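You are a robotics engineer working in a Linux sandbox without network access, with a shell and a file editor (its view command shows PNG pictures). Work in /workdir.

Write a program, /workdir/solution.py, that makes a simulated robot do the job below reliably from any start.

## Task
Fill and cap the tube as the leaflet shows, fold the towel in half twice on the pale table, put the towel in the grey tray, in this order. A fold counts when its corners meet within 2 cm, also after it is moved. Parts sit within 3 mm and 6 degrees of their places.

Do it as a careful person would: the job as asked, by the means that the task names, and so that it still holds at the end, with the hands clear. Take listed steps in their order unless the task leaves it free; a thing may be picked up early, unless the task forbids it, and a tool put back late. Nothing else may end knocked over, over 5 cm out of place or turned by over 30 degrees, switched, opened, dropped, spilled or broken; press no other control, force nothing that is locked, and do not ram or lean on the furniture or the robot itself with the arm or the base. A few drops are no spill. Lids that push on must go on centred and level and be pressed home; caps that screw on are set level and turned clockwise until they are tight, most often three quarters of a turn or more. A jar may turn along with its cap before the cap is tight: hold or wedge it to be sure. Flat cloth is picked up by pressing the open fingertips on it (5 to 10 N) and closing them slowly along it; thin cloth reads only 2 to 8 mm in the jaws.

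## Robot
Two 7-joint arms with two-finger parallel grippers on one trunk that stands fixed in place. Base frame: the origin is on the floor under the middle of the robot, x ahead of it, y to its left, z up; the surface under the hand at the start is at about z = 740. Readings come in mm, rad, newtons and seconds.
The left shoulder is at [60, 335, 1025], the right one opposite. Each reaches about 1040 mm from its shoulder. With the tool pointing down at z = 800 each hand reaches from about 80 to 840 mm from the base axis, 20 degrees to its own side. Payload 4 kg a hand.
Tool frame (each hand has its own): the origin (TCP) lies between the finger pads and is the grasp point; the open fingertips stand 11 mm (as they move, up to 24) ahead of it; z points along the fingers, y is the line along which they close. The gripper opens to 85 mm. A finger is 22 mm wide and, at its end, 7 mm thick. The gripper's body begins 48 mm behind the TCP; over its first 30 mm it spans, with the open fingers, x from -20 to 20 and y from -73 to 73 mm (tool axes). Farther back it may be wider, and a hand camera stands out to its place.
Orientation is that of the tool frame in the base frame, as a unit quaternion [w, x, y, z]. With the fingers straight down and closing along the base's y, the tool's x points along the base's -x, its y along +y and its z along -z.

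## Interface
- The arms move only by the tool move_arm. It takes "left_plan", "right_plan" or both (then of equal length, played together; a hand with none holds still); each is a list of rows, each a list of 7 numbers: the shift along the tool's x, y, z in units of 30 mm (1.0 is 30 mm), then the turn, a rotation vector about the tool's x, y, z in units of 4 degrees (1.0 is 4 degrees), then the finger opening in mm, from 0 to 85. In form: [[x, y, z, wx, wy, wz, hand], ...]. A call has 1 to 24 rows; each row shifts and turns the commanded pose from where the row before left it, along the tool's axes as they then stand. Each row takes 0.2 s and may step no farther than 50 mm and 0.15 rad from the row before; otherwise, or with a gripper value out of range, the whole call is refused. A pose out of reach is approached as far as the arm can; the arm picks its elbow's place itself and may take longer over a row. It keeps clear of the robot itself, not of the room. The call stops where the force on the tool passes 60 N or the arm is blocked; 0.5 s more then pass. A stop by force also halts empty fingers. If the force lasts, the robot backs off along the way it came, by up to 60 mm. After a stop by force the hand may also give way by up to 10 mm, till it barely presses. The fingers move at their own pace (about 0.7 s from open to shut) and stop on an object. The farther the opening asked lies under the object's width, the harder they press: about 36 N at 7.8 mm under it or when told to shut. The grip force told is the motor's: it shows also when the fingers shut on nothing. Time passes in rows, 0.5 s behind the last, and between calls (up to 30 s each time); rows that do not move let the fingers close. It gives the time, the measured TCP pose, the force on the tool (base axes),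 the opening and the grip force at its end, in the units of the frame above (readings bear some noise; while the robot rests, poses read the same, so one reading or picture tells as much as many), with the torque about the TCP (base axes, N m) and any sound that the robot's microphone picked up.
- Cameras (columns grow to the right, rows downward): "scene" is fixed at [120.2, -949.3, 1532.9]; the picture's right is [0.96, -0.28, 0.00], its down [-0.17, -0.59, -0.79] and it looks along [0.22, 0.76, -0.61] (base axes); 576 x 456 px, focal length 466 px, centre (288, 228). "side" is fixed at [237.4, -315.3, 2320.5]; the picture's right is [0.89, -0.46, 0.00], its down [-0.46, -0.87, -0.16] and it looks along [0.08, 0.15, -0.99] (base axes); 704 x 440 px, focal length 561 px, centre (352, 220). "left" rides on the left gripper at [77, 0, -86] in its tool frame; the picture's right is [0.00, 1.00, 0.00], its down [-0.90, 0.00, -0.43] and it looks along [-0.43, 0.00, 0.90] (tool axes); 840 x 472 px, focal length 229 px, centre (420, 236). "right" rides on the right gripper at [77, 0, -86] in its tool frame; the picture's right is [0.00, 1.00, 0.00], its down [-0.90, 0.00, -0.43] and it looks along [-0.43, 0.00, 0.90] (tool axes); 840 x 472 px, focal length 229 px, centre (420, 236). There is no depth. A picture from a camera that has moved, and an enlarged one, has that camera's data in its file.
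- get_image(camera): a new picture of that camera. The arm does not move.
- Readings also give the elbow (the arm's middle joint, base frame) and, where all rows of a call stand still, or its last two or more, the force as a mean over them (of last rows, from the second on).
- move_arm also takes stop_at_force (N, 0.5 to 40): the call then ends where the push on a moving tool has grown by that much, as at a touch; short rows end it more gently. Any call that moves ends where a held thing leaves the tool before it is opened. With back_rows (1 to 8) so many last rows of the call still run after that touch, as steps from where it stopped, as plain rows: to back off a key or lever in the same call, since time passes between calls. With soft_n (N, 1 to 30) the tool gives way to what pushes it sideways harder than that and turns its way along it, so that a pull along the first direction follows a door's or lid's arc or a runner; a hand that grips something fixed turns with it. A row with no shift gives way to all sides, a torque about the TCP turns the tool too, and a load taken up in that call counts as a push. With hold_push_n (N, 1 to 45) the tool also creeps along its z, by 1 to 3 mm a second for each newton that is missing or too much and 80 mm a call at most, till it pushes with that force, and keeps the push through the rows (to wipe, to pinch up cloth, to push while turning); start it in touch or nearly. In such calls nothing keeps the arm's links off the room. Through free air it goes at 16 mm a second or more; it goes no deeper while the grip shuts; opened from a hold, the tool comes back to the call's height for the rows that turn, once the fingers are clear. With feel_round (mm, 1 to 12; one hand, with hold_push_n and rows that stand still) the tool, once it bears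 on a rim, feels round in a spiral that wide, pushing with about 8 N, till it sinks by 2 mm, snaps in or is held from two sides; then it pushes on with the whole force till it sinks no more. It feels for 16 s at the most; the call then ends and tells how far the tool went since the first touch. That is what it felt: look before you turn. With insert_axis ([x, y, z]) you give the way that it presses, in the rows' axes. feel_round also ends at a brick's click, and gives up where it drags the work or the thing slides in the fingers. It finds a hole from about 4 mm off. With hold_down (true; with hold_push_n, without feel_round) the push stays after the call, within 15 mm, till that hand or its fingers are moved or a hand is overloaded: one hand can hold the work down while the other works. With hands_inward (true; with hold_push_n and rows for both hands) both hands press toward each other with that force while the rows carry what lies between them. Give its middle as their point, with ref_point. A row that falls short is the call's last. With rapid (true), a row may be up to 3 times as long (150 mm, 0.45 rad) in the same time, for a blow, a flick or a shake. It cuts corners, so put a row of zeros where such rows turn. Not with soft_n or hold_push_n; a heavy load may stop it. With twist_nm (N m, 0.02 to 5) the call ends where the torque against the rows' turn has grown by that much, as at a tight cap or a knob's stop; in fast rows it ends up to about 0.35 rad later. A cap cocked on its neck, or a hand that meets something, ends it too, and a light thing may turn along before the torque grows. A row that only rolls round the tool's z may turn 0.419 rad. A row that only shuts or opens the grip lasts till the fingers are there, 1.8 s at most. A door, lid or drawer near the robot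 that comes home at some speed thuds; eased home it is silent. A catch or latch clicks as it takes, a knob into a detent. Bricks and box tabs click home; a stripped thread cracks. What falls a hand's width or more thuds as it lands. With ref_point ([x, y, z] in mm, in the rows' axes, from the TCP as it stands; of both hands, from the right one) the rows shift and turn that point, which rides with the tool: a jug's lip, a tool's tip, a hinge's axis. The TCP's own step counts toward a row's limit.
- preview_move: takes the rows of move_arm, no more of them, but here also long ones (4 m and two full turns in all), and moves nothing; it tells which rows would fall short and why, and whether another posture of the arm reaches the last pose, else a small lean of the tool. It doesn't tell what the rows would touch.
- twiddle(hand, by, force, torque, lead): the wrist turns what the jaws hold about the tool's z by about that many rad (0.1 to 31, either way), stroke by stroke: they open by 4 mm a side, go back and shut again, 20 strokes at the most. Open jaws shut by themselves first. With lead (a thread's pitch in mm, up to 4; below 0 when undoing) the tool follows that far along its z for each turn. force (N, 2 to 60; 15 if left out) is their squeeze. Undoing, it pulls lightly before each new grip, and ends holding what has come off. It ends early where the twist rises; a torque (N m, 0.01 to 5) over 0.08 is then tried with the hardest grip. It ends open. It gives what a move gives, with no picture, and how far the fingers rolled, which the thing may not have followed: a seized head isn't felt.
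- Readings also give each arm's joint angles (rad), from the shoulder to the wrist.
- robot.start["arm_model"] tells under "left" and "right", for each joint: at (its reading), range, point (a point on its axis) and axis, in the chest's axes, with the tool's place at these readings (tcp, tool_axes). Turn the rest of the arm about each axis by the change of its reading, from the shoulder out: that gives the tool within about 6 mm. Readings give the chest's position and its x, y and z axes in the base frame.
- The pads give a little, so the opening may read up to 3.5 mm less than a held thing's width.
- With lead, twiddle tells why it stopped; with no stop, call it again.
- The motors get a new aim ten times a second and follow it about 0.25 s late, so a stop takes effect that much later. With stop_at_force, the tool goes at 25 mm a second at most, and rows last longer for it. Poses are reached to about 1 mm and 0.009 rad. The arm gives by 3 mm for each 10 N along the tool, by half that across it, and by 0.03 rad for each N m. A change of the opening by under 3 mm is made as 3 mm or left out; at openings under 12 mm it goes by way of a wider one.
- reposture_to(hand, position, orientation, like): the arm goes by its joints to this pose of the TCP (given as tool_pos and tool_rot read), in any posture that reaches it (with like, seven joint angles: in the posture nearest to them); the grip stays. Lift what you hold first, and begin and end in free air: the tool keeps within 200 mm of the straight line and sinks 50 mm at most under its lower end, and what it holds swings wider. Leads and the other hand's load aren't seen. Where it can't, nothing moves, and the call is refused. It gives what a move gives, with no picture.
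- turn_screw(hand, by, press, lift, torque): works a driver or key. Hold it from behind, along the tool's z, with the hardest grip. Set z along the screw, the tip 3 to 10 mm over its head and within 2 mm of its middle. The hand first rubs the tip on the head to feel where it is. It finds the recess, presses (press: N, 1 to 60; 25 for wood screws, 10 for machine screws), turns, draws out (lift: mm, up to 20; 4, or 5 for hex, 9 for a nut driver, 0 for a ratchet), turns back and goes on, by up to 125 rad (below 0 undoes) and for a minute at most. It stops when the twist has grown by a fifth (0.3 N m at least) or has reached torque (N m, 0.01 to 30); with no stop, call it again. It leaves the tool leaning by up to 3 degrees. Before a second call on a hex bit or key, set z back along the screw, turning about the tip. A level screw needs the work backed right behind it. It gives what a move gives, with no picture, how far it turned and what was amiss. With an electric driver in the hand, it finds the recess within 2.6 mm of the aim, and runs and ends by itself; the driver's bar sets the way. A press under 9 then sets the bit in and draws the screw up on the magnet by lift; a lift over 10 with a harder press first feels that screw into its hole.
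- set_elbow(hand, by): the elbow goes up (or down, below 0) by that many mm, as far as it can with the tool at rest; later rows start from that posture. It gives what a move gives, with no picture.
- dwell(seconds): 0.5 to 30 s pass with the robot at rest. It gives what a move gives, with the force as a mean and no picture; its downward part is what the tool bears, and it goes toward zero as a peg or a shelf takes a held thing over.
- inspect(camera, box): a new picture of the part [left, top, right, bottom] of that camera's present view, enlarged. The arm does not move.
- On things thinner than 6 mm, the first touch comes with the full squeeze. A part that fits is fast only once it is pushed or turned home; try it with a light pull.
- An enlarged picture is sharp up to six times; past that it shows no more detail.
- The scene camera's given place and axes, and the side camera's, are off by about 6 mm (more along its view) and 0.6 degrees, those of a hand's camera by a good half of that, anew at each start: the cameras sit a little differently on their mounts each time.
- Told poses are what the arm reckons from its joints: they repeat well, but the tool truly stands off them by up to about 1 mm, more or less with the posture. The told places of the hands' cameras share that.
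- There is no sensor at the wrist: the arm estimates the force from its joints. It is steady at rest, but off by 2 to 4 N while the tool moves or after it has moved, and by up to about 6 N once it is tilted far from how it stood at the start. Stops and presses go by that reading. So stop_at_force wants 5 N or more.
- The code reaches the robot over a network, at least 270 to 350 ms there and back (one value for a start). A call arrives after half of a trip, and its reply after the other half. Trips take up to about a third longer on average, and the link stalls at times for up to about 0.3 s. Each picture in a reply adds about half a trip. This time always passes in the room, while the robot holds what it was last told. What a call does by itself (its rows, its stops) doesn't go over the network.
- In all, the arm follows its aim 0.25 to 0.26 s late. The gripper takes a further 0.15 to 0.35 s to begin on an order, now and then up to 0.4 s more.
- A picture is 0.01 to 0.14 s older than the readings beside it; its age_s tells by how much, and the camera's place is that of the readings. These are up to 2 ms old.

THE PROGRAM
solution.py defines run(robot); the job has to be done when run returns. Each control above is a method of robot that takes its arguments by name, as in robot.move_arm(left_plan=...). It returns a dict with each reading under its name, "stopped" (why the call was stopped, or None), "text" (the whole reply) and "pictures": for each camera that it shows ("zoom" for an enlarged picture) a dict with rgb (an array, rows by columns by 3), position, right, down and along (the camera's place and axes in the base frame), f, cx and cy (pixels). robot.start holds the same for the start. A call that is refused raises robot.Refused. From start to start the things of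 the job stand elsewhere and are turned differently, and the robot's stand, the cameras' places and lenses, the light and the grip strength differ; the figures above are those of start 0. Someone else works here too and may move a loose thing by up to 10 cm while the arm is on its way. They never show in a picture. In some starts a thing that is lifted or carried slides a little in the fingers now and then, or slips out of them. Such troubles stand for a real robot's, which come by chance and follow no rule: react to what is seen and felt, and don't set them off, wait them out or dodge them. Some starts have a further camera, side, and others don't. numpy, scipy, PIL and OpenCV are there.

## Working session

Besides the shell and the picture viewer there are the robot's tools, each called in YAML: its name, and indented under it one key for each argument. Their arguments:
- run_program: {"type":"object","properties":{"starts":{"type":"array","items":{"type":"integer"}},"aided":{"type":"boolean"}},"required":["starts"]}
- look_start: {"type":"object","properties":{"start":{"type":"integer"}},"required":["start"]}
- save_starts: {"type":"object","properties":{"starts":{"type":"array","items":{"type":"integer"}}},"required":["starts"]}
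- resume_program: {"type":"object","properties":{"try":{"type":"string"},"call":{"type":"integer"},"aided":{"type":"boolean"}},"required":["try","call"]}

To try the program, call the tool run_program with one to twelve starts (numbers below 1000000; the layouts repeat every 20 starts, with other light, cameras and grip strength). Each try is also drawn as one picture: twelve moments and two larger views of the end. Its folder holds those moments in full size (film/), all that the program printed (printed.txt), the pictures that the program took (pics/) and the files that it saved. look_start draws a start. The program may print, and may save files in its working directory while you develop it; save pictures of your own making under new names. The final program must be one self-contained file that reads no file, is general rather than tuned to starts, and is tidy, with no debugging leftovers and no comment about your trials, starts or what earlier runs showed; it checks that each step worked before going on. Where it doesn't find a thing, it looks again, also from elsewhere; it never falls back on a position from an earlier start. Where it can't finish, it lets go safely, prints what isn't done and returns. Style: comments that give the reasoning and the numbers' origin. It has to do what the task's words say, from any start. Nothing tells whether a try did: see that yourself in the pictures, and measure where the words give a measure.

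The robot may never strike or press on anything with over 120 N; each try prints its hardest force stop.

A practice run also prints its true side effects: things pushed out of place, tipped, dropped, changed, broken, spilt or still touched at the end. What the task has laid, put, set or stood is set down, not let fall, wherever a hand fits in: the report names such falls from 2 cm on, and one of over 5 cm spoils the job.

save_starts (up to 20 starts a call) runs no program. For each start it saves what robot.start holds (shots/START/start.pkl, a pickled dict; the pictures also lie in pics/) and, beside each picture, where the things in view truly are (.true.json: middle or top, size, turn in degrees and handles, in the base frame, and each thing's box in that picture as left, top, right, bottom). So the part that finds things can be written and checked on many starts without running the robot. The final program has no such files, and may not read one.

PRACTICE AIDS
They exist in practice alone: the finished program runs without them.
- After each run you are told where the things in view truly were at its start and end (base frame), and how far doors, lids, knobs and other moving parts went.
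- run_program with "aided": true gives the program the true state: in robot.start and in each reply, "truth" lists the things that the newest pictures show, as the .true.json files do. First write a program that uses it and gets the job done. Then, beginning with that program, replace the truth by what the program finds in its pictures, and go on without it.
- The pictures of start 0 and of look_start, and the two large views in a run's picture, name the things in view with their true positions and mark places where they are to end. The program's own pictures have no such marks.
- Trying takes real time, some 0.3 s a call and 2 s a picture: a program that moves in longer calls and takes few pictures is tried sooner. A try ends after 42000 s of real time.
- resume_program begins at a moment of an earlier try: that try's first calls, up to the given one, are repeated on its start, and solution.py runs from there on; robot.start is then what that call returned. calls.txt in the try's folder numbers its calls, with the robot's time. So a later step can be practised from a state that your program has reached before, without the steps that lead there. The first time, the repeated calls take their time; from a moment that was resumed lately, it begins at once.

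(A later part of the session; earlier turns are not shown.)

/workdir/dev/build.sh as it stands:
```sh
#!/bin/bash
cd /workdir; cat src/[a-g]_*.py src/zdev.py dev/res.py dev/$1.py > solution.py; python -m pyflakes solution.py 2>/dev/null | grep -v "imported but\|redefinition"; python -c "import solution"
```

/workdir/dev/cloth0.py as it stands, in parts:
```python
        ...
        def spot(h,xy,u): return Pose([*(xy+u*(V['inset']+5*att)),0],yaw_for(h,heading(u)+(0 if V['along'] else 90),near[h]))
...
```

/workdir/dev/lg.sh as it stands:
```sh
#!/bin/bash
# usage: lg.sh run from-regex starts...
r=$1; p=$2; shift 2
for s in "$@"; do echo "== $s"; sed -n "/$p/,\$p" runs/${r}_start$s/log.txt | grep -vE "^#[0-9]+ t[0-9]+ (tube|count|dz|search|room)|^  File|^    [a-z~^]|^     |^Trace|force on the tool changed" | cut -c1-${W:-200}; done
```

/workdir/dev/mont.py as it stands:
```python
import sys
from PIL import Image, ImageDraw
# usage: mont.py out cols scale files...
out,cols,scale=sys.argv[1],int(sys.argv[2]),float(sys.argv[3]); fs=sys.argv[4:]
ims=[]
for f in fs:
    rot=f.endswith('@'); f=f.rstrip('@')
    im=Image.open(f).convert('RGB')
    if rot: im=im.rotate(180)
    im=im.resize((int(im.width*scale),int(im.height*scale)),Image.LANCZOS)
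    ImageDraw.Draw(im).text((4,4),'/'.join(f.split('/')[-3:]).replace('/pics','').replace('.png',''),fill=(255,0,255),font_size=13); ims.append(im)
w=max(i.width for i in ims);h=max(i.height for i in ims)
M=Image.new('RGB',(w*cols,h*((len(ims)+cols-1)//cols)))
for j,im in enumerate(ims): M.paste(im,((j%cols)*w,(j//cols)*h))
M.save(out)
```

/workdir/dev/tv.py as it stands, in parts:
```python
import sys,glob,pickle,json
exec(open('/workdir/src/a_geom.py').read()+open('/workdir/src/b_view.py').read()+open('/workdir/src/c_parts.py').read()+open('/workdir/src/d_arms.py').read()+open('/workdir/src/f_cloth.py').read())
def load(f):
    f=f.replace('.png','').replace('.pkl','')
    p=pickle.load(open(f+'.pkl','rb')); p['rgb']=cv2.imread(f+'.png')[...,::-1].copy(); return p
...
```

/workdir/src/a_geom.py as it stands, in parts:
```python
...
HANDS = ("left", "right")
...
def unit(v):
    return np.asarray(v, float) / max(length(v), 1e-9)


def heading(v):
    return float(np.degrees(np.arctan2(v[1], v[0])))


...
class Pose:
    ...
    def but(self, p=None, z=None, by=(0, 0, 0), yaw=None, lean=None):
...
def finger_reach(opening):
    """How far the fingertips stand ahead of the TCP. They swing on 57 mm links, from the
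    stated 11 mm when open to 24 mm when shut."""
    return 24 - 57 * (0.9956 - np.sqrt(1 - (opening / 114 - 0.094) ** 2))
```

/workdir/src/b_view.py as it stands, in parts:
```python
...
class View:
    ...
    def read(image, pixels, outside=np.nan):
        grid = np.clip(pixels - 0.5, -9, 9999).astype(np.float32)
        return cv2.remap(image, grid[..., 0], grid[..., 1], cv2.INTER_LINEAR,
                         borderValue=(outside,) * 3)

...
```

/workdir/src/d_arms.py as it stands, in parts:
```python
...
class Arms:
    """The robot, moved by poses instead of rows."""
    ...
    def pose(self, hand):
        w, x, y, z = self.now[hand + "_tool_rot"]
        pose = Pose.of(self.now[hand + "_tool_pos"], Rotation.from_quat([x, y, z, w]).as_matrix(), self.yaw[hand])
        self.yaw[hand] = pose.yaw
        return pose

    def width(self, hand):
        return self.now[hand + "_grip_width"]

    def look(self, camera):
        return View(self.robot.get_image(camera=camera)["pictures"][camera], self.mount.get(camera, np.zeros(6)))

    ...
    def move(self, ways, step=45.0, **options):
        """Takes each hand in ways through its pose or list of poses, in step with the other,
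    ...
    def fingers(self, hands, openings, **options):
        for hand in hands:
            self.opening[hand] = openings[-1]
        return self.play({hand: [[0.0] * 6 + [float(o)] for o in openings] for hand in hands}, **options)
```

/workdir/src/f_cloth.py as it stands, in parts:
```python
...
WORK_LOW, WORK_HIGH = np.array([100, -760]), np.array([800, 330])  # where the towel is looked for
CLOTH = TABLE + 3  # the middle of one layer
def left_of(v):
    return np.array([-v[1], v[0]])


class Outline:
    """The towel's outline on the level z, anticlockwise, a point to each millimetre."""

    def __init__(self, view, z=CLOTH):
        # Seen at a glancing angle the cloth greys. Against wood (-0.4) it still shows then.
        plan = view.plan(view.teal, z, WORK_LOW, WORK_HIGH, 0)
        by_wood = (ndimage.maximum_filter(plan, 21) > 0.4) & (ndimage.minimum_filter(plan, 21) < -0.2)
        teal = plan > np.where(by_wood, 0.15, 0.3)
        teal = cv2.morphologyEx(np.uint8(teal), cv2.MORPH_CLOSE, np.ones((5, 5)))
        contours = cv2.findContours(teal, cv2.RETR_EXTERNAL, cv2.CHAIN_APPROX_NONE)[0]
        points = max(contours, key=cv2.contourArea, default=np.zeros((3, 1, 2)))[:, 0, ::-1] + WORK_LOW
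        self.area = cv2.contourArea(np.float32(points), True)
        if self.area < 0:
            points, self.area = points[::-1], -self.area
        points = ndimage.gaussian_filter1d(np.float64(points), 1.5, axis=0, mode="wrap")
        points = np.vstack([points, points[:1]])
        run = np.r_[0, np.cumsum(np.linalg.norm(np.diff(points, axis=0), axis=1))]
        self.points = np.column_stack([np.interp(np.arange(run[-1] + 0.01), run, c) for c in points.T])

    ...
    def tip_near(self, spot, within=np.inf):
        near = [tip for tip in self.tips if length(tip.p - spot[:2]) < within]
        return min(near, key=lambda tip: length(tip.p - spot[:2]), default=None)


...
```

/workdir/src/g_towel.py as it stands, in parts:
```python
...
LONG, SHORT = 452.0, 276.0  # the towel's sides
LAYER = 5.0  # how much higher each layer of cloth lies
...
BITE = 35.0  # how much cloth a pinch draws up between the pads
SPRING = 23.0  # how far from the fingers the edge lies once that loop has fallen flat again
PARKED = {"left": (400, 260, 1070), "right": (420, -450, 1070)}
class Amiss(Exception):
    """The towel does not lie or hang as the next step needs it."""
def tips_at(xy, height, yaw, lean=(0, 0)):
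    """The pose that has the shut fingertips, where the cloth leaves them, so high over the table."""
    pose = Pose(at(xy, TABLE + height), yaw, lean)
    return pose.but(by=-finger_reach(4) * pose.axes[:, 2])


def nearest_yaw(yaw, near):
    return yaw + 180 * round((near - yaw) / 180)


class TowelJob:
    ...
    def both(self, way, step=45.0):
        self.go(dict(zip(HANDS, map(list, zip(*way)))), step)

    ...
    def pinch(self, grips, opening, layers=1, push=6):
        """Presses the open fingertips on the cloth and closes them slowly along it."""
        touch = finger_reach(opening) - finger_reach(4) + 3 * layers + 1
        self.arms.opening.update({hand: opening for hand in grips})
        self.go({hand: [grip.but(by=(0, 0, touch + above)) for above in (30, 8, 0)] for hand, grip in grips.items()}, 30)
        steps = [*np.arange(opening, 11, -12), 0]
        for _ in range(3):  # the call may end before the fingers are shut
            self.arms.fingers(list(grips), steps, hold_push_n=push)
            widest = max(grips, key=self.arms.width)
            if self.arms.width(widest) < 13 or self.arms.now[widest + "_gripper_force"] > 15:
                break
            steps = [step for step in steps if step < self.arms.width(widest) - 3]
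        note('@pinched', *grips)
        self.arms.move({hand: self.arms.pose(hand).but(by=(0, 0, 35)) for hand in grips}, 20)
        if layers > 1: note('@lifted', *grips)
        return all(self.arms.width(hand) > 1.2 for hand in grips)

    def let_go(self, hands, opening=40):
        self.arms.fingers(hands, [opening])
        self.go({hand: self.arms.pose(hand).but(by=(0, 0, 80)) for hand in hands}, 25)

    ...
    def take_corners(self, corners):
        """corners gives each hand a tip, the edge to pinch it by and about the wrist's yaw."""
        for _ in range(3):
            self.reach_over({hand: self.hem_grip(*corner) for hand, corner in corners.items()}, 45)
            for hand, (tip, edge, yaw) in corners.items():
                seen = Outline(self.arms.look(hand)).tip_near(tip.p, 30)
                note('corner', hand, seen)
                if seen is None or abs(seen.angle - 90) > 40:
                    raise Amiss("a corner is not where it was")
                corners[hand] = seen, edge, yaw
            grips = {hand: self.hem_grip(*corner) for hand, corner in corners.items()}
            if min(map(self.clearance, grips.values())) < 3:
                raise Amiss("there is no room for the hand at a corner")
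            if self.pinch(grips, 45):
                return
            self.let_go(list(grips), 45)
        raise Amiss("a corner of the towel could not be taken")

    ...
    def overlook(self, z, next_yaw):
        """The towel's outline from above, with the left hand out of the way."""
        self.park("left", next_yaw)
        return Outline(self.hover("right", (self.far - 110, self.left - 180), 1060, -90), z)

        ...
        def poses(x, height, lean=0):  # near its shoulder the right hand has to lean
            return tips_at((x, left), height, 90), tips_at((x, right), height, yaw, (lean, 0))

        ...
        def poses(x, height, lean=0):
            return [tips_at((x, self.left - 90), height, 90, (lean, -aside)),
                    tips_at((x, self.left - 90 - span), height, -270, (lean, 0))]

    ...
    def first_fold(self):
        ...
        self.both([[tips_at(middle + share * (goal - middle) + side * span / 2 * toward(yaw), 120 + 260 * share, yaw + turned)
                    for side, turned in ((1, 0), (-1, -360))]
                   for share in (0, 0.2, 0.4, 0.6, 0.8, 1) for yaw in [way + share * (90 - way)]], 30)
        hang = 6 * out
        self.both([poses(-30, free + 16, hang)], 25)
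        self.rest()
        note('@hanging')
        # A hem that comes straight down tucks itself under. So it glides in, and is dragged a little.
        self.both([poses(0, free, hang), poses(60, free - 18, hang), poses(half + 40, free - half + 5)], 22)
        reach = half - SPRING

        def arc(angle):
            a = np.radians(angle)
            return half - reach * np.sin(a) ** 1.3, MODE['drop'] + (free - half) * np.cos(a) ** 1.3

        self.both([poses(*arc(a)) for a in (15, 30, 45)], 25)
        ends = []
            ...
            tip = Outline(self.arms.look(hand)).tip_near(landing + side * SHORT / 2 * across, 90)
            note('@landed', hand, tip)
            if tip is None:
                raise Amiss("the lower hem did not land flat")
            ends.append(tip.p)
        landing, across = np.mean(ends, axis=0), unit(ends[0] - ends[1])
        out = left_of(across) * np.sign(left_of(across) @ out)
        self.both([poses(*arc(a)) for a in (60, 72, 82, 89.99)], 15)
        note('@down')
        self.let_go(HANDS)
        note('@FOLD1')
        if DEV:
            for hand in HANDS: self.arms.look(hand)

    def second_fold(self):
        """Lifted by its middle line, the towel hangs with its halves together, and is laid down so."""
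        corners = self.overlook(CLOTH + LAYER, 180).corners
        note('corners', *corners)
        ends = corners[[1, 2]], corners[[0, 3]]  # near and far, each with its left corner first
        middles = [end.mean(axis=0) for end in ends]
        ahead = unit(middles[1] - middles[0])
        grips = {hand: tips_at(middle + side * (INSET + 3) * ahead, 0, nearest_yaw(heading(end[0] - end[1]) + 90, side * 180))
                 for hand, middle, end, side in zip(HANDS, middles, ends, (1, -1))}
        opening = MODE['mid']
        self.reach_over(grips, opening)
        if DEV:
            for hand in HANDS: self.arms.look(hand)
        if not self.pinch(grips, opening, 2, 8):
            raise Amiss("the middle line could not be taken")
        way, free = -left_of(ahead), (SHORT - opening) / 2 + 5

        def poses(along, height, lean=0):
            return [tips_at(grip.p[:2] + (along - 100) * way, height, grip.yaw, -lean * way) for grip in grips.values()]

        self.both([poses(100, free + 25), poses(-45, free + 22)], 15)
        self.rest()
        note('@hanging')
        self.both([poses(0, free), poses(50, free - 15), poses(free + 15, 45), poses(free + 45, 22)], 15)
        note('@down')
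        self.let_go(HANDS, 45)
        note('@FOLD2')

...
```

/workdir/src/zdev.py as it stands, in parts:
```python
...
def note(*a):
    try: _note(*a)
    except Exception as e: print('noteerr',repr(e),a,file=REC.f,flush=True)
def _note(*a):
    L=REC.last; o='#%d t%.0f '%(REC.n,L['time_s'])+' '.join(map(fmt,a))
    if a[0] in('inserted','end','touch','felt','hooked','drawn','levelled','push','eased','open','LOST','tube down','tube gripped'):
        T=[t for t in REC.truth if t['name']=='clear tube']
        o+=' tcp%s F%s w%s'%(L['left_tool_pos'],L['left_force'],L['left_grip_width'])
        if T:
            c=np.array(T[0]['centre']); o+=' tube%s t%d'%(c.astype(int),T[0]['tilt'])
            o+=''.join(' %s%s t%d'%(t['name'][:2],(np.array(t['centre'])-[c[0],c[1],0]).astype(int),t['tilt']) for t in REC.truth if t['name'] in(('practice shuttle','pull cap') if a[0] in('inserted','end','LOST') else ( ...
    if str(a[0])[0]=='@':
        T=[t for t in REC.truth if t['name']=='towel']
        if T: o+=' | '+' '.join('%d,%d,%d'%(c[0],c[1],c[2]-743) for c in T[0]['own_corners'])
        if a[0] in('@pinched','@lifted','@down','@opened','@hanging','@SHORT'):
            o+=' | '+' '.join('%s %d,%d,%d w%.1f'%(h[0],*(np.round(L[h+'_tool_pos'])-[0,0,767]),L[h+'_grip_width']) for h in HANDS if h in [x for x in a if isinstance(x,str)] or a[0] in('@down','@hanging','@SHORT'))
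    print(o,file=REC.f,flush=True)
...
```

```bash
cd /workdir && cat > dev/x21.py <<'E'
def job(robot):
    arms=Arms(robot)
    T=[t for t in robot.start['truth'] if t['name']=='towel'][0]
    c=np.array(T['own_corners'][3][:2]); inward=unit(np.array(T['centre'][:2])-c)
    grip=tips_at(c+25*inward,0,nearest_yaw(heading(inward),-90))
    arms.opening['right']=70
    arms.move({'right':[grip.but(z=900)]})
    j=TowelJob(arms,None,None)
    h='right'; st=lambda: '%.1f/%d'%(arms.width(h),arms.now[h+'_gripper_force'])
    k=0
    for i in range(7):
        opening=70
        touch = finger_reach(opening) - finger_reach(4) + 4
        arms.opening[h]=opening
        arms.move({h:[grip.but(by=(0,0,touch+a)) for a in (12,0)]},30)
        t=arms.now['time_s']
        arms.fingers([h],[70,58,46,34,22,0] if i%3!=2 else [70,58,46,34,22,14,9,0],hold_push_n=6)
        o='pinch%s %.1fs %s'%('*' if i%3==2 else '',arms.now['time_s']-t,st())
        if arms.now[h+'_gripper_force']<20:
            for rem in ([[3,0],[round(arms.width(h))+4,0],[14,0]] if k%2 else [[round(arms.width(h))+4,0],[14,0]]):
                t=arms.now['time_s']; arms.fingers([h],rem); o+=' | %s %.1fs %s'%(rem,arms.now['time_s']-t,st())
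                if arms.now[h+'_gripper_force']>20: break
            k+=1
        arms.move({h:arms.pose(h).but(by=(0,0,15))})
        note(o,'lift',st())
        arms.fingers([h],[70])
E
dev/build.sh x21
```

```text
(no output)
```

run_program:
  starts: [0,2,4]
  aided: true

```text
start 0: the program ran to its end; ended at 85 s after 32 calls; force stops 0; side effects: none; picture: runs/022_start0/film.png
truly, at the start (base frame, mm): clear tube middle [503.0, 201.0, 837.0], turned -99.0 degrees; practice shuttle middle [294.0, 255.0, 790.0], turned 95.0 degrees; practice shuttle middle [372.0, 285.0, 790.0], turned -165.0 degrees; practice shuttle middle [462.0, 306.0, 790.0], turned -138.0 degrees; practice shuttle middle [403.0, 163.0, 790.0], turned 95.0 degrees; pull cap middle [299.0, 153.0, 761.0], turned 95.0 degrees; towel middle [338.0, -124.0, 761.0], its own corners [[247.0, -118.0, 743.0], [323.0, -68.0, 743.0], [306.0, -39.0, 774.0], [440.0, -260.0, 754.0]], 25% lying open; pale table top [615.0, -125.0, 740.0], turned -90.0 degrees; grey tray top [419.0, -487.0, 744.0], turned 91.0 degrees; shuttle board middle [398.0, 213.0, 746.0], turned -85.0 degrees; tube leaflet middle [743.0, -179.0, 873.0], turned -89.0 degrees
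truly, at the end (base frame, mm): clear tube middle [503.0, 201.0, 837.0], turned -99.0 degrees; practice shuttle middle [294.0, 255.0, 790.0], turned 95.0 degrees; practice shuttle middle [372.0, 285.0, 790.0], turned -165.0 degrees; practice shuttle middle [462.0, 306.0, 790.0], turned -138.0 degrees; practice shuttle middle [403.0, 163.0, 790.0], turned 95.0 degrees; pull cap middle [299.0, 153.0, 761.0], turned 95.0 degrees; towel middle [346.0, -128.0, 761.0], its own corners [[247.0, -118.0, 743.0], [323.0, -68.0, 744.0], [326.0, -41.0, 766.0], [432.0, -276.0, 774.0]], 28% lying open; pale table top [615.0, -125.0, 740.0], turned -90.0 degrees; grey tray top [419.0, -487.0, 744.0], turned 91.0 degrees; grey tray middle [419.0, -487.0, 755.0], turned -89.0 degrees; tube leaflet middle [743.0, -179.0, 873.0], turned -89.0 degrees; shuttle board middle [398.0, 213.0, 746.0], turned -85.0 degrees

start 2: the program ran to its end; ended at 107 s after 34 calls; force stops 0; side effects: none; picture: runs/022_start2/film.png
truly, at the start (base frame, mm): clear tube middle [493.0, 159.0, 837.0], turned -95.0 degrees; practice shuttle middle [299.0, 277.0, 790.0], turned 85.0 degrees; practice shuttle middle [392.0, 299.0, 790.0], turned 143.0 degrees; practice shuttle middle [498.0, 261.0, 790.0], turned 85.0 degrees; practice shuttle middle [390.0, 167.0, 790.0], turned 85.0 degrees; pull cap middle [293.0, 115.0, 759.0], turned -92.0 degrees; towel middle [391.0, -144.0, 762.0], its own corners [[302.0, -143.0, 743.0], [372.0, -91.0, 744.0], [358.0, -55.0, 769.0], [507.0, -269.0, 758.0]], 26% lying open; pale table top [615.0, -125.0, 740.0], turned -90.0 degrees; grey tray top [400.0, -482.0, 744.0], turned 91.0 degrees; shuttle board middle [394.0,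 217.0, 746.0], turned -95.0 degrees; grey tray middle [400.0, -482.0, 755.0], turned -89.0 degrees
truly, at the end (base frame, mm): clear tube middle [493.0, 159.0, 837.0], turned -95.0 degrees; practice shuttle middle [299.0, 277.0, 790.0], turned 85.0 degrees; practice shuttle middle [392.0, 299.0, 790.0], turned 143.0 degrees; practice shuttle middle [498.0, 261.0, 790.0], turned 85.0 degrees; practice shuttle middle [390.0, 167.0, 790.0], turned 85.0 degrees; pull cap middle [293.0, 115.0, 759.0], turned -92.0 degrees; towel middle [399.0, -148.0, 760.0], its own corners [[302.0, -143.0, 743.0], [372.0, -91.0, 744.0], [375.0, -60.0, 767.0], [519.0, -287.0, 771.0]], 29% lying open; pale table top [615.0, -125.0, 740.0], turned -90.0 degrees; grey tray top [400.0, -482.0, 744.0], turned 91.0 degrees; grey tray middle [400.0, -482.0, 755.0], turned -89.0 degrees; tube leaflet middle [751.0, -83.0, 873.0], turned -108.0 degrees; shuttle board middle [394.0, 217.0, 746.0], turned -95.0 degrees

start 4: the program ran to its end; ended at 103 s after 37 calls; force stops 0; side effects: none; picture: runs/022_start4/film.png
truly, at the start (base frame, mm): clear tube middle [510.0, 173.0, 837.0], turned -162.0 degrees; practice shuttle middle [295.0, 333.0, 787.0], turned 179.0 degrees; practice shuttle middle [404.0, 297.0, 790.0], turned 107.0 degrees; practice shuttle middle [497.0, 322.0, 790.0], turned -8.0 degrees; practice shuttle middle [425.0, 112.0, 787.0], turned -83.0 degrees; pull cap middle [321.0, 158.0, 761.0], turned -168.0 degrees; towel middle [412.0, -179.0, 761.0], its own corners [[317.0, -177.0, 743.0], [386.0, -122.0, 743.0], [408.0, -80.0, 747.0], [518.0, -307.0, 750.0]], 29% lying open; pale table top [615.0, -125.0, 740.0], turned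 -90.0 degrees; grey tray top [403.0, -485.0, 744.0], turned 100.0 degrees; shuttle board middle [416.0, 229.0, 746.0], turned -86.0 degrees
truly, at the end (base frame, mm): clear tube middle [510.0, 173.0, 837.0], turned -162.0 degrees; practice shuttle middle [295.0, 333.0, 787.0], turned 179.0 degrees; practice shuttle middle [404.0, 297.0, 790.0], turned 107.0 degrees; practice shuttle middle [497.0, 322.0, 790.0], turned -8.0 degrees; practice shuttle middle [425.0, 112.0, 787.0], turned -83.0 degrees; pull cap middle [321.0, 158.0, 761.0], turned -168.0 degrees; towel middle [423.0, -190.0, 759.0], its own corners [[317.0, -177.0, 743.0], [386.0, -121.0, 743.0], [448.0, -91.0, 743.0], [509.0, -347.0, 771.0]], 30% lying open; pale table top [615.0, -125.0, 740.0], turned -90.0 degrees; grey tray top [403.0, -485.0, 744.0], turned 100.0 degrees; grey tray middle [403.0, -485.0, 755.0], turned -80.0 degrees; shuttle board middle [416.0, 229.0, 746.0], turned -86.0 degrees; tube leaflet middle [799.0, 8.0, 873.0], turned -77.0 degrees; red t-shirt middle [667.0, -694.0, 772.0], its own corners (two of the hem, then the upper outer ends) [[746.0, -689.0, 741.0], [674.0, -698.0, 741.0], [618.0, -596.0, 741.0], [722.0, -771.0, 741.0]], the middle of its top edge [584.0, -672.0, 745.0], 21% lying open
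```

```bash
cd /workdir; cat runs/022_start*/log.txt | cut -c1-200
```

```text
#5 t18 pinch 8.3s 4.8/7 | [9, 0] 3.8s 2.8/36 lift 2.8/36
#9 t26 pinch 4.1s 4.4/35 lift 4.4/36
#14 t40 pinch* 8.5s 6.8/9 | [3, 0] 1.8s 5.6/27 lift 5.6/28
#18 t49 pinch 4.7s 4.4/36 lift 4.4/36
#22 t58 pinch 4.5s 4.8/35 lift 4.8/35
#27 t74 pinch* 8.6s 6.8/8 | [11, 0] 3.5s 4.8/36 lift 4.8/36
#31 t83 pinch 4.1s 4.4/35 lift 4.4/35
#5 t15 pinch 7.9s 4.0/14 | [8, 0] 2.1s 2.8/41 lift 2.8/40
#9 t28 pinch 8.2s 6.0/20 lift 6.0/20
#14 t43 pinch* 9.4s 7.6/4 | [3, 0] 1.8s 5.2/25 lift 5.2/25
#18 t53 pinch 5.3s 5.2/27 lift 5.2/27
#23 t69 pinch 9.3s 6.0/19 | [10, 0] 2.3s 5.2/40 lift 5.2/41
#28 t85 pinch* 9.4s 7.6/5 | [3, 0] 2.1s 6.0/25 lift 6.0/26
#33 t105 pinch 13.2s 6.8/12 | [11, 0] 2.5s 5.2/40 lift 5.2/41
#4 t10 pinch 4.4s 3.8/28 lift 3.8/29
#8 t18 pinch 4.4s 3.5/28 lift 3.5/28
#13 t28 pinch* 4.2s 4.5/19 | [8, 0] 2.0s 3.8/28 lift 3.5/28
#17 t37 pinch 4.4s 3.8/28 lift 3.5/28
#24 t59 pinch 7.8s 6.6/13 | [3, 0] 6.3s 6.6/13 | [11, 0] 2.5s 6.3/19 | [14, 0] 1.8s 5.6/28 lift 5.6/28
#29 t74 pinch* 8.6s 8.4/2 | [12, 0] 2.0s 4.9/28 lift 4.9/28
#36 t101 pinch 8.7s 7.3/13 | [3, 0] 6.4s 7.3/14 | [11, 0] 2.1s 6.3/16 | [14, 0] 6.4s 6.6/15 lift 6.6/15
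```

```bash
cd /workdir && python - <<'E'
p='/workdir/src/g_towel.py'; s=open(p).read()
s=s.replace('''        note('@pinched', *grips)
''','''        for hand in grips:  # cloth gives way under a first squeeze, which may then stay at 10 N
            for _ in range(3):
                if self.arms.now[hand + "_gripper_force"] > 22 or self.arms.width(hand) < 1.2:
                    break
                self.arms.fingers([hand], [self.arms.width(hand) + 4, 0])
        note('@pinched', *grips)
''')
open(p,'w').write(s)
p='/workdir/src/zdev.py'; s=open(p).read()
s=s.replace("'%s %d,%d,%d w%.1f'%(h[0],*(np.round(L[h+'_tool_pos'])-[0,0,767]),L[h+'_grip_width'])","'%s %d,%d,%d w%.1f/%d'%(h[0],*(np.round(L[h+'_tool_pos'])-[0,0,767]),L[h+'_grip_width'],L[h+'_gripper_force'])")
open(p,'w').write(s)
E
dev/build.sh x20
```

```text
(no output)
```

resume_program:
  try: "019_start0"
  call: 64
  aided: true

```text
start 0: the program ran to its end; ended at 228 s after 28 calls; force stops 0; side effects: none; picture: runs/023_start0/film.png
truly, at the start (base frame, mm): clear tube middle [503.0, 201.0, 837.0], turned -99.0 degrees; practice shuttle middle [294.0, 255.0, 790.0], turned 95.0 degrees; practice shuttle middle [372.0, 285.0, 790.0], turned -165.0 degrees; practice shuttle middle [462.0, 306.0, 790.0], turned -138.0 degrees; practice shuttle middle [403.0, 163.0, 790.0], turned 95.0 degrees; pull cap middle [299.0, 153.0, 761.0], turned 95.0 degrees; towel middle [338.0, -124.0, 761.0], its own corners [[247.0, -118.0, 743.0], [323.0, -68.0, 743.0], [306.0, -39.0, 774.0], [440.0, -260.0, 754.0]], 25% lying open; pale table top [615.0, -125.0, 740.0], turned -90.0 degrees; grey tray top [419.0, -487.0, 744.0], turned 91.0 degrees; shuttle board middle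 [398.0, 213.0, 746.0], turned -85.0 degrees; tube leaflet middle [743.0, -179.0, 873.0], turned -89.0 degrees
truly, at the end (base frame, mm): clear tube middle [503.0, 201.0, 837.0], turned -99.0 degrees; practice shuttle middle [294.0, 255.0, 790.0], turned 95.0 degrees; practice shuttle middle [372.0, 285.0, 790.0], turned -165.0 degrees; practice shuttle middle [462.0, 306.0, 790.0], turned -138.0 degrees; practice shuttle middle [403.0, 163.0, 790.0], turned 95.0 degrees; pull cap middle [299.0, 153.0, 761.0], turned 95.0 degrees; towel middle [418.0, -93.0, 747.0], its own corners [[327.0, 47.0, 744.0], [317.0, -221.0, 743.0], [323.0, -220.0, 749.0], [332.0, 46.0, 749.0]], 46% lying open; pale table top [615.0, -125.0, 740.0], turned -90.0 degrees; grey tray top [419.0, -487.0, 744.0], turned 91.0 degrees; tube leaflet middle [743.0, -179.0, 873.0], turned -89.0 degrees; shuttle board middle [398.0, 213.0, 746.0], turned -85.0 degrees; grey tray middle [419.0, -487.0, 755.0], turned -89.0 degrees
EXC Amiss('a pose was out of reach')
```

```bash
cd /workdir; W=260 dev/lg.sh 023 'lane' 0
```

```text
== 0
#64 t156 lane 555.0 75.9
#68 t168 @sheet <324,-223 a89 r299/206 C> <592,-207 a92 r196/275 C> | 297,47,0 396,-15,0 594,-207,0 322,-223,0
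#71 t176 corner left <322,-222 a88 r193/257 C>
#72 t176 corner right <592,-208 a92 r192/205 C>
#74 t184 @pinched left right | 294,45,0 395,-16,0 587,-194,-1 321,-210,-1 | l 336,-208,1 w4.0/35 r 577,-194,1 w4.0/35
#78 t194 @hanging | 267,49,13 272,-219,13 293,-225,431 292,47,433 | l 296,30,435 w3.6/36 r 297,-217,434 w3.6/35
#81 t201 @landed left <338,49 a89 r203/83 C> | 337,51,2 331,-225,0 420,-224,132 419,46,133
#82 t201 @landed right <330,-223 a91 r224/199 C> | 337,51,2 331,-225,0 420,-224,132 419,46,133
#83 t206 @down | 327,47,2 317,-222,0 351,-219,9 361,53,9 | l 361,35,11 w3.6/35 r 353,-211,12 w3.6/35
#85 t210 @FOLD1 | 327,47,1 317,-221,0 323,-220,6 332,46,6
#91 t223 corners [532.6  38. ] [322.9  42.9] [ 314.4 -233.7] [ 515.9 -234.5]
#92 t228 GAP [336.6 -70.4 890. ] 178.2 [505.8 -98.  859.5] -183.4
#92 t228 @SHORT None | 327,47,1 317,-221,0 323,-220,6 332,46,6 | l 400,260,303 w39.6/0 r 506,-98,93 w44.8/0
<run_path>.Amiss: a pose was out of reach
```

```bash
cd /workdir && ls runs/023_start0/*.png; python dev/mont.py /tmp/m.png 2 1.0 runs/023_start0/0{16,17,22,23,27}_*.png runs/023_start0/film/11*.png
```

```text
runs/023_start0/068_right.png
runs/023_start0/071_left.png
runs/023_start0/072_right.png
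runs/023_start0/081_left.png
runs/023_start0/082_right.png
runs/023_start0/086_left.png
runs/023_start0/087_right.png
runs/023_start0/091_right.png
runs/023_start0/film.pngTraceback (most recent call last):
  File "/workdir/dev/mont.py", line 8, in <module>
    im=Image.open(f).convert('RGB')
       ~~~~~~~~~~^^^
    fp = builtins.open(filename, "rb")
FileNotFoundError: [Errno 2] No such file or directory: 'runs/023_start0/016_*.png'
```

View /tmp/m.png

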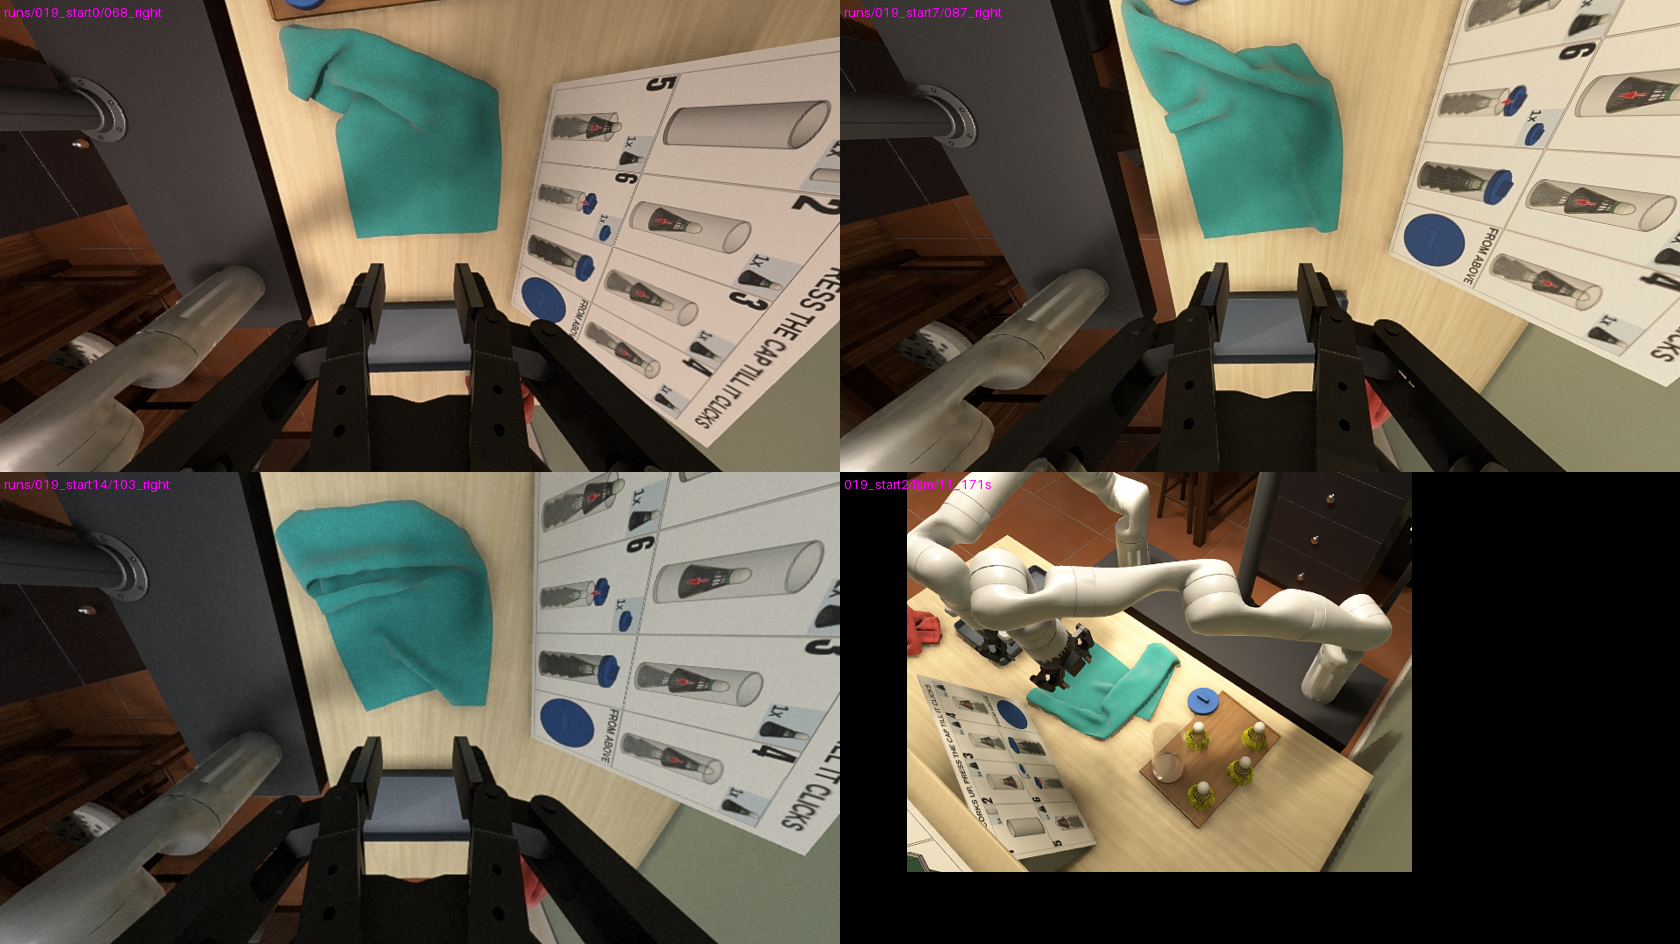

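```bash
cd /workdir && python dev/mont.py /tmp/m.png 2 0.9 runs/023_start0/0{81,82,86,87,91}_*.png runs/023_start0/film/11*.png
```

```text
(no output)
```

View /tmp/m.png

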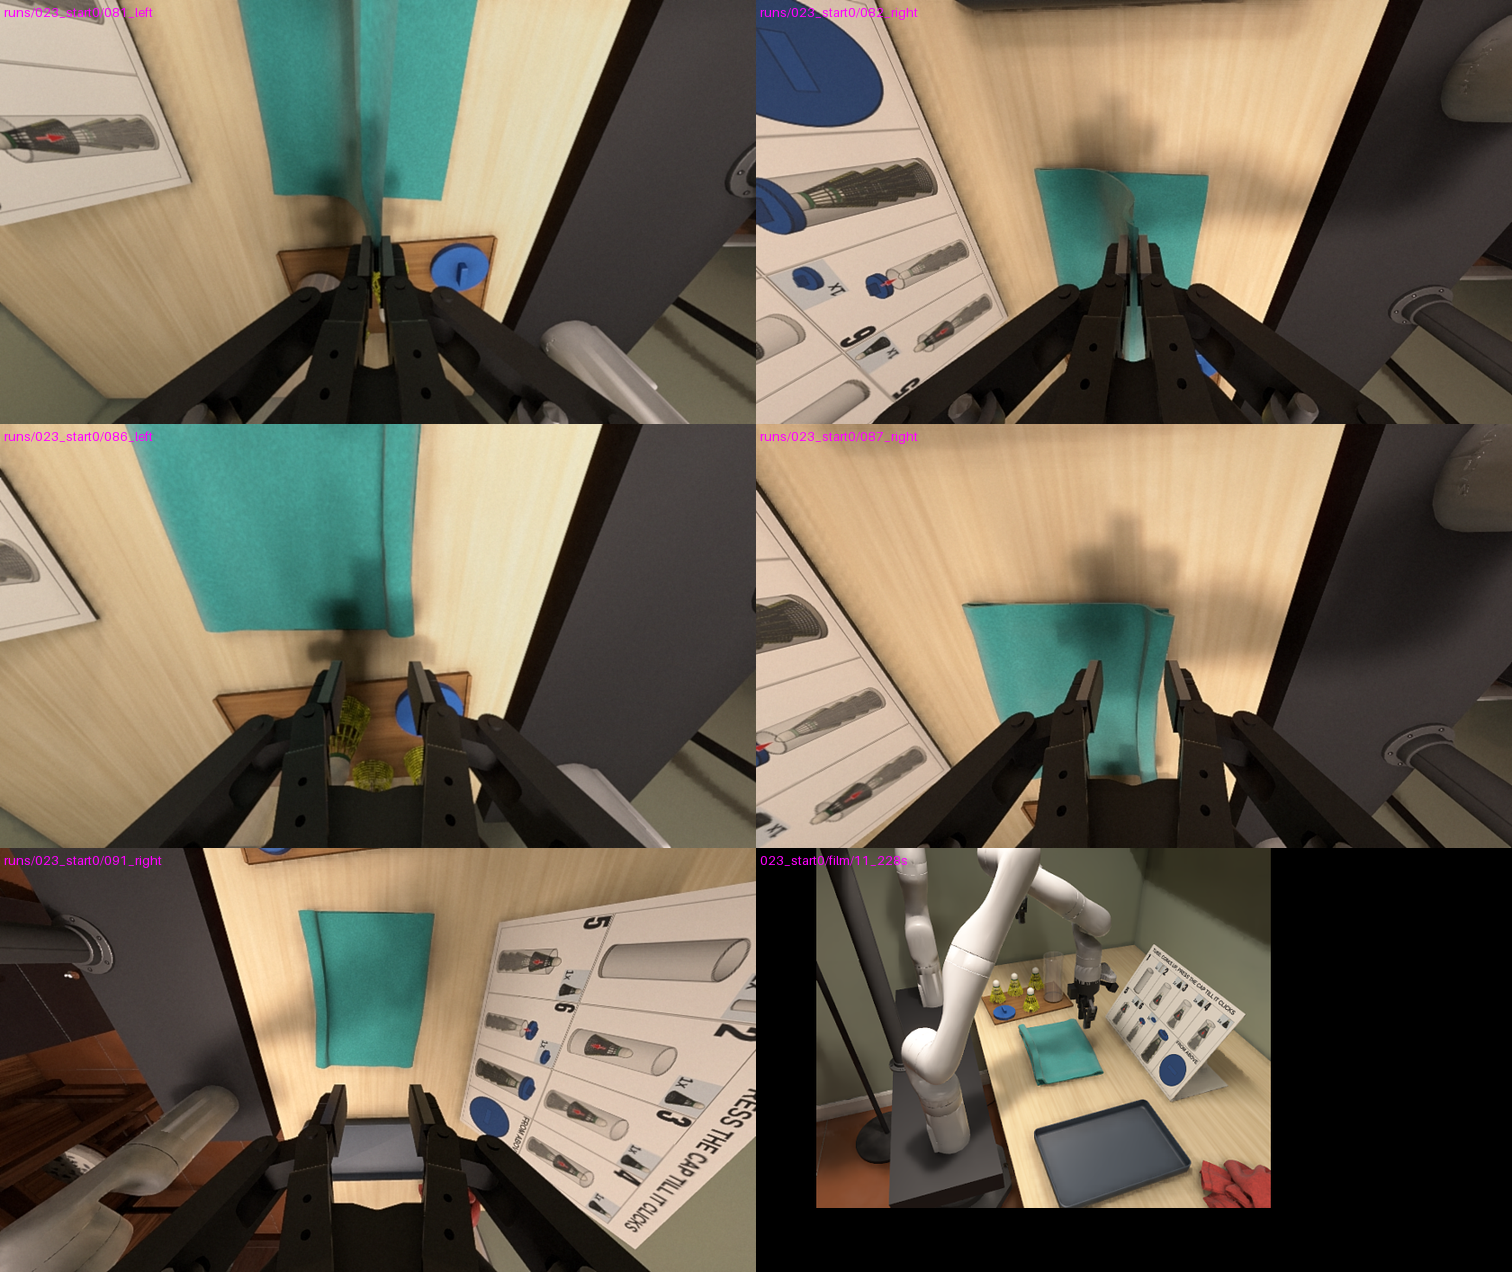

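```bash
cd /workdir && python - <<'E'
p='/workdir/src/g_towel.py'; s=open(p).read()
old=s[s.index("        self.both([poses(0, free, hang), poses(60"):s.index("        note('@down')\n        self.let_go(HANDS)\n        note('@FOLD1')")]
new='''        self.both([poses(0, free, hang), poses(60, free - 18, hang), poses(half + 30, half - 28)], 22)
        # Cloth hangs straight down, so it is laid without a pull on a slope of 45 degrees. On any
        # higher way the fold would roll along, and the surplus would end up as a pleat.
        for height in (70, MODE['drop']):
            ends = []
            for hand, side in zip(HANDS, (1, -1)):
                tip = Outline(self.arms.look(hand)).tip_near(landing + side * SHORT / 2 * across, 90)
                note('@landed', hand, tip)
                if tip is None:
                    raise Amiss("the lower hem did not land flat")
                ends.append(tip.p)
            landing, across = np.mean(ends, axis=0), unit(ends[0] - ends[1])
            out = left_of(across)
            self.both([poses(half - 5, half - 35), poses(height + 26, height)] if height == 70 else
                      [poses(56, 30), poses(SPRING, height)], 15)
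'''
s=s.replace(old,new).replace("SPRING = 23.0","SPRING = 29.0")
s=s.replace("nearest_yaw(heading(end[0] - end[1]) + 90, side * 180))","nearest_yaw(heading(end[0] - end[1]) + 90, 90 * side - 90))")
s=s.replace("corners = self.overlook(CLOTH + LAYER, 180).corners","corners = self.overlook(CLOTH + LAYER, 30).corners")
open(p,'w').write(s)
E
dev/build.sh x20
```

```text
(no output)
```

resume_program:
  try: "019_start0"
  call: 64
  aided: true

```text
start 0: the program ran to its end; ended at 206 s after 19 calls; force stops 0; side effects: court towel is still touched; picture: runs/024_start0/film.png
truly, at the start (base frame, mm): clear tube middle [503.0, 201.0, 837.0], turned -99.0 degrees; practice shuttle middle [294.0, 255.0, 790.0], turned 95.0 degrees; practice shuttle middle [372.0, 285.0, 790.0], turned -165.0 degrees; practice shuttle middle [462.0, 306.0, 790.0], turned -138.0 degrees; practice shuttle middle [403.0, 163.0, 790.0], turned 95.0 degrees; pull cap middle [299.0, 153.0, 761.0], turned 95.0 degrees; towel middle [338.0, -124.0, 761.0], its own corners [[247.0, -118.0, 743.0], [323.0, -68.0, 743.0], [306.0, -39.0, 774.0], [440.0, -260.0, 754.0]], 25% lying open; pale table top [615.0, -125.0, 740.0], turned -90.0 degrees; grey tray top [419.0, -487.0, 744.0], turned 91.0 degrees; shuttle board middle [398.0, 213.0, 746.0], turned -85.0 degrees; tube leaflet middle [743.0, -179.0, 873.0], turned -89.0 degrees
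truly, at the end (base frame, mm): clear tube middle [503.0, 201.0, 837.0], turned -99.0 degrees; practice shuttle middle [294.0, 255.0, 790.0], turned 95.0 degrees; practice shuttle middle [372.0, 285.0, 790.0], turned -165.0 degrees; practice shuttle middle [462.0, 306.0, 790.0], turned -138.0 degrees; practice shuttle middle [403.0, 163.0, 790.0], turned 95.0 degrees; pull cap middle [299.0, 153.0, 761.0], turned 95.0 degrees; towel middle [468.0, -90.0, 756.0], its own corners [[340.0, 56.0, 746.0], [332.0, -219.0, 743.0], [425.0, -216.0, 806.0], [435.0, 56.0, 808.0]], 55% lying open; pale table top [615.0, -125.0, 740.0], turned -90.0 degrees; grey tray top [419.0, -487.0, 744.0], turned 91.0 degrees; shuttle board middle [398.0, 213.0, 746.0], turned -85.0 degrees; grey tray middle [419.0, -487.0, 755.0], turned -89.0 degrees; tube leaflet middle [743.0, -179.0, 873.0], turned -89.0 degrees
EXC Amiss('the lower hem did not land flat')
```

```bash
cd /workdir; W=260 dev/lg.sh 024 'lane' 0; ls runs/024_start0/*.png
```

```text
== 0
#64 t156 lane 555.0 75.9
#68 t168 @sheet <324,-223 a89 r296/206 C> <592,-208 a92 r183/278 C> | 297,47,0 396,-15,0 594,-207,0 322,-223,0
#71 t177 corner left <322,-222 a89 r194/260 C>
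#72 t177 corner right <593,-207 a93 r188/206 C>
#74 t185 @pinched left right | 294,45,0 395,-17,0 586,-195,-1 321,-210,0 | l 337,-208,1 w4.0/35 r 577,-194,1 w4.0/35
#78 t195 @hanging | 261,47,14 269,-220,16 294,-225,432 292,46,434 | l 296,29,435 w4.0/35 r 298,-218,436 w3.6/35
#80 t200 @landed left <338,54 a89 r239/249 C> | 340,56,3 332,-219,0 578,-225,189 578,47,193
#81 t200 @landed right <329,-219 a89 r249/295 C> | 340,56,3 332,-219,0 578,-225,189 578,47,193
#83 t205 @landed left None | 340,56,3 332,-219,0 424,-216,63 435,56,65
<run_path>.Amiss: the lower hem did not land flat
runs/024_start0/068_right.png
runs/024_start0/071_left.png
runs/024_start0/072_right.png
runs/024_start0/080_left.png
runs/024_start0/081_right.png
runs/024_start0/083_left.png
runs/024_start0/film.png
```

View /workdir/runs/024_start0/083_left.png

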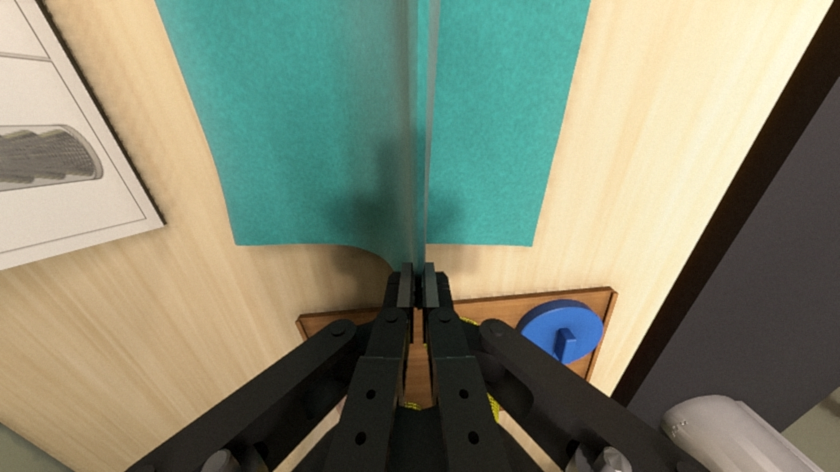

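```bash
cd /workdir && python - <<'E'
p='/workdir/src/f_cloth.py'; s=open(p).read()
s=s.replace('''    """The towel's outline on the level z, anticlockwise, a point to each millimetre."""

    def __init__(self, view, z=CLOTH):''','''    """The towel's outline on the level z, anticlockwise, a point to each millimetre. Where the
    towel shows in pieces, it is the largest one, or the largest near a given spot."""

    def __init__(self, view, z=CLOTH, spot=None):''')
s=s.replace('''        points = max(contours, key=cv2.contourArea,''','''        if spot is not None:
            contours = [c for c in contours if cv2.pointPolygonTest(c, (spot - WORK_LOW)[::-1], True) > -50]
        points = max(contours, key=cv2.contourArea,''')
open(p,'w').write(s)
p='/workdir/src/g_towel.py'; s=open(p).read()
s=s.replace('''                tip = Outline(self.arms.look(hand)).tip_near(landing + side * SHORT / 2 * across, 90)
''','''                spot = landing + side * SHORT / 2 * across
                tip = Outline(self.arms.look(hand), CLOTH, spot).tip_near(spot, 70)
''')
s=s.replace("seen = Outline(self.arms.look(hand)).tip_near(tip.p, 30)","seen = Outline(self.arms.look(hand), CLOTH, tip.p).tip_near(tip.p, 30)")
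open(p,'w').write(s)
E
dev/build.sh x20; cat dev/tv.py | head -30; cat > /tmp/t.py <<'E'
exec(open('/workdir/dev/tv.py').read())
v=load('runs/024_start0/083_left.png')
if isinstance(v,tuple): v=v[0]
o=Outline(v,CLOTH,np.array([338,54.])); t=o.tip_near(np.array([338,54.]),70); print(t.p,t.angle,t.clean)
E
python /tmp/t.py
```

```text
import sys,glob,pickle,json
exec(open('/workdir/src/a_geom.py').read()+open('/workdir/src/b_view.py').read()+open('/workdir/src/c_parts.py').read()+open('/workdir/src/d_arms.py').read()+open('/workdir/src/f_cloth.py').read())
def load(f):
    f=f.replace('.png','').replace('.pkl','')
    p=pickle.load(open(f+'.pkl','rb')); p['rgb']=cv2.imread(f+'.png')[...,::-1].copy(); return p
def draw(view,rings,k=2):
    im=cv2.resize(view.rgb,None,fx=k,fy=k,interpolation=cv2.INTER_CUBIC)
    for r in rings:
        if r.view is view:
            for u in view.pixels(r.points)*k: cv2.circle(im,(int(u[0]),int(u[1])),1,(255,0,255),-1)
    return imTraceback (most recent call last):
  File "/tmp/t.py", line 4, in <module>
    o=Outline(v,CLOTH,np.array([338,54.])); t=o.tip_near(np.array([338,54.]),70); print(t.p,t.angle,t.clean)
  File "<string>", line 642, in __init__
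AttributeError: 'dict' object has no attribute 'plan'
```

resume_program:
  try: "019_start0"
  call: 64
  aided: true

```text
start 0: the program ran to its end; ended at 261 s after 44 calls; force stops 0; side effects: none; picture: runs/025_start0/film.png
truly, at the start (base frame, mm): clear tube middle [503.0, 201.0, 837.0], turned -99.0 degrees; practice shuttle middle [294.0, 255.0, 790.0], turned 95.0 degrees; practice shuttle middle [372.0, 285.0, 790.0], turned -165.0 degrees; practice shuttle middle [462.0, 306.0, 790.0], turned -138.0 degrees; practice shuttle middle [403.0, 163.0, 790.0], turned 95.0 degrees; pull cap middle [299.0, 153.0, 761.0], turned 95.0 degrees; towel middle [338.0, -124.0, 761.0], its own corners [[247.0, -118.0, 743.0], [323.0, -68.0, 743.0], [306.0, -39.0, 774.0], [440.0, -260.0, 754.0]], 25% lying open; pale table top [615.0, -125.0, 740.0], turned -90.0 degrees; grey tray top [419.0, -487.0, 744.0], turned 91.0 degrees; shuttle board middle [398.0, 213.0, 746.0], turned -85.0 degrees; tube leaflet middle [743.0, -179.0, 873.0], turned -89.0 degrees
truly, at the end (base frame, mm): clear tube middle [503.0, 201.0, 837.0], turned -99.0 degrees; practice shuttle middle [294.0, 255.0, 790.0], turned 95.0 degrees; practice shuttle middle [372.0, 285.0, 790.0], turned -165.0 degrees; practice shuttle middle [462.0, 306.0, 790.0], turned -138.0 degrees; practice shuttle middle [403.0, 163.0, 790.0], turned 95.0 degrees; pull cap middle [299.0, 153.0, 761.0], turned 95.0 degrees; towel middle [437.0, -107.0, 752.0], its own corners [[333.0, -26.0, 751.0], [337.0, -33.0, 745.0], [331.0, -67.0, 743.0], [332.0, -32.0, 758.0]], 28% lying open; pale table top [615.0, -125.0, 740.0], turned -90.0 degrees; grey tray top [419.0, -487.0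, 744.0], turned 91.0 degrees; tube leaflet middle [743.0, -179.0, 873.0], turned -89.0 degrees; grey tray middle [419.0, -487.0, 755.0], turned -89.0 degrees; shuttle board middle [398.0, 213.0, 746.0], turned -85.0 degrees
EXC Amiss('a pose was out of reach')
```

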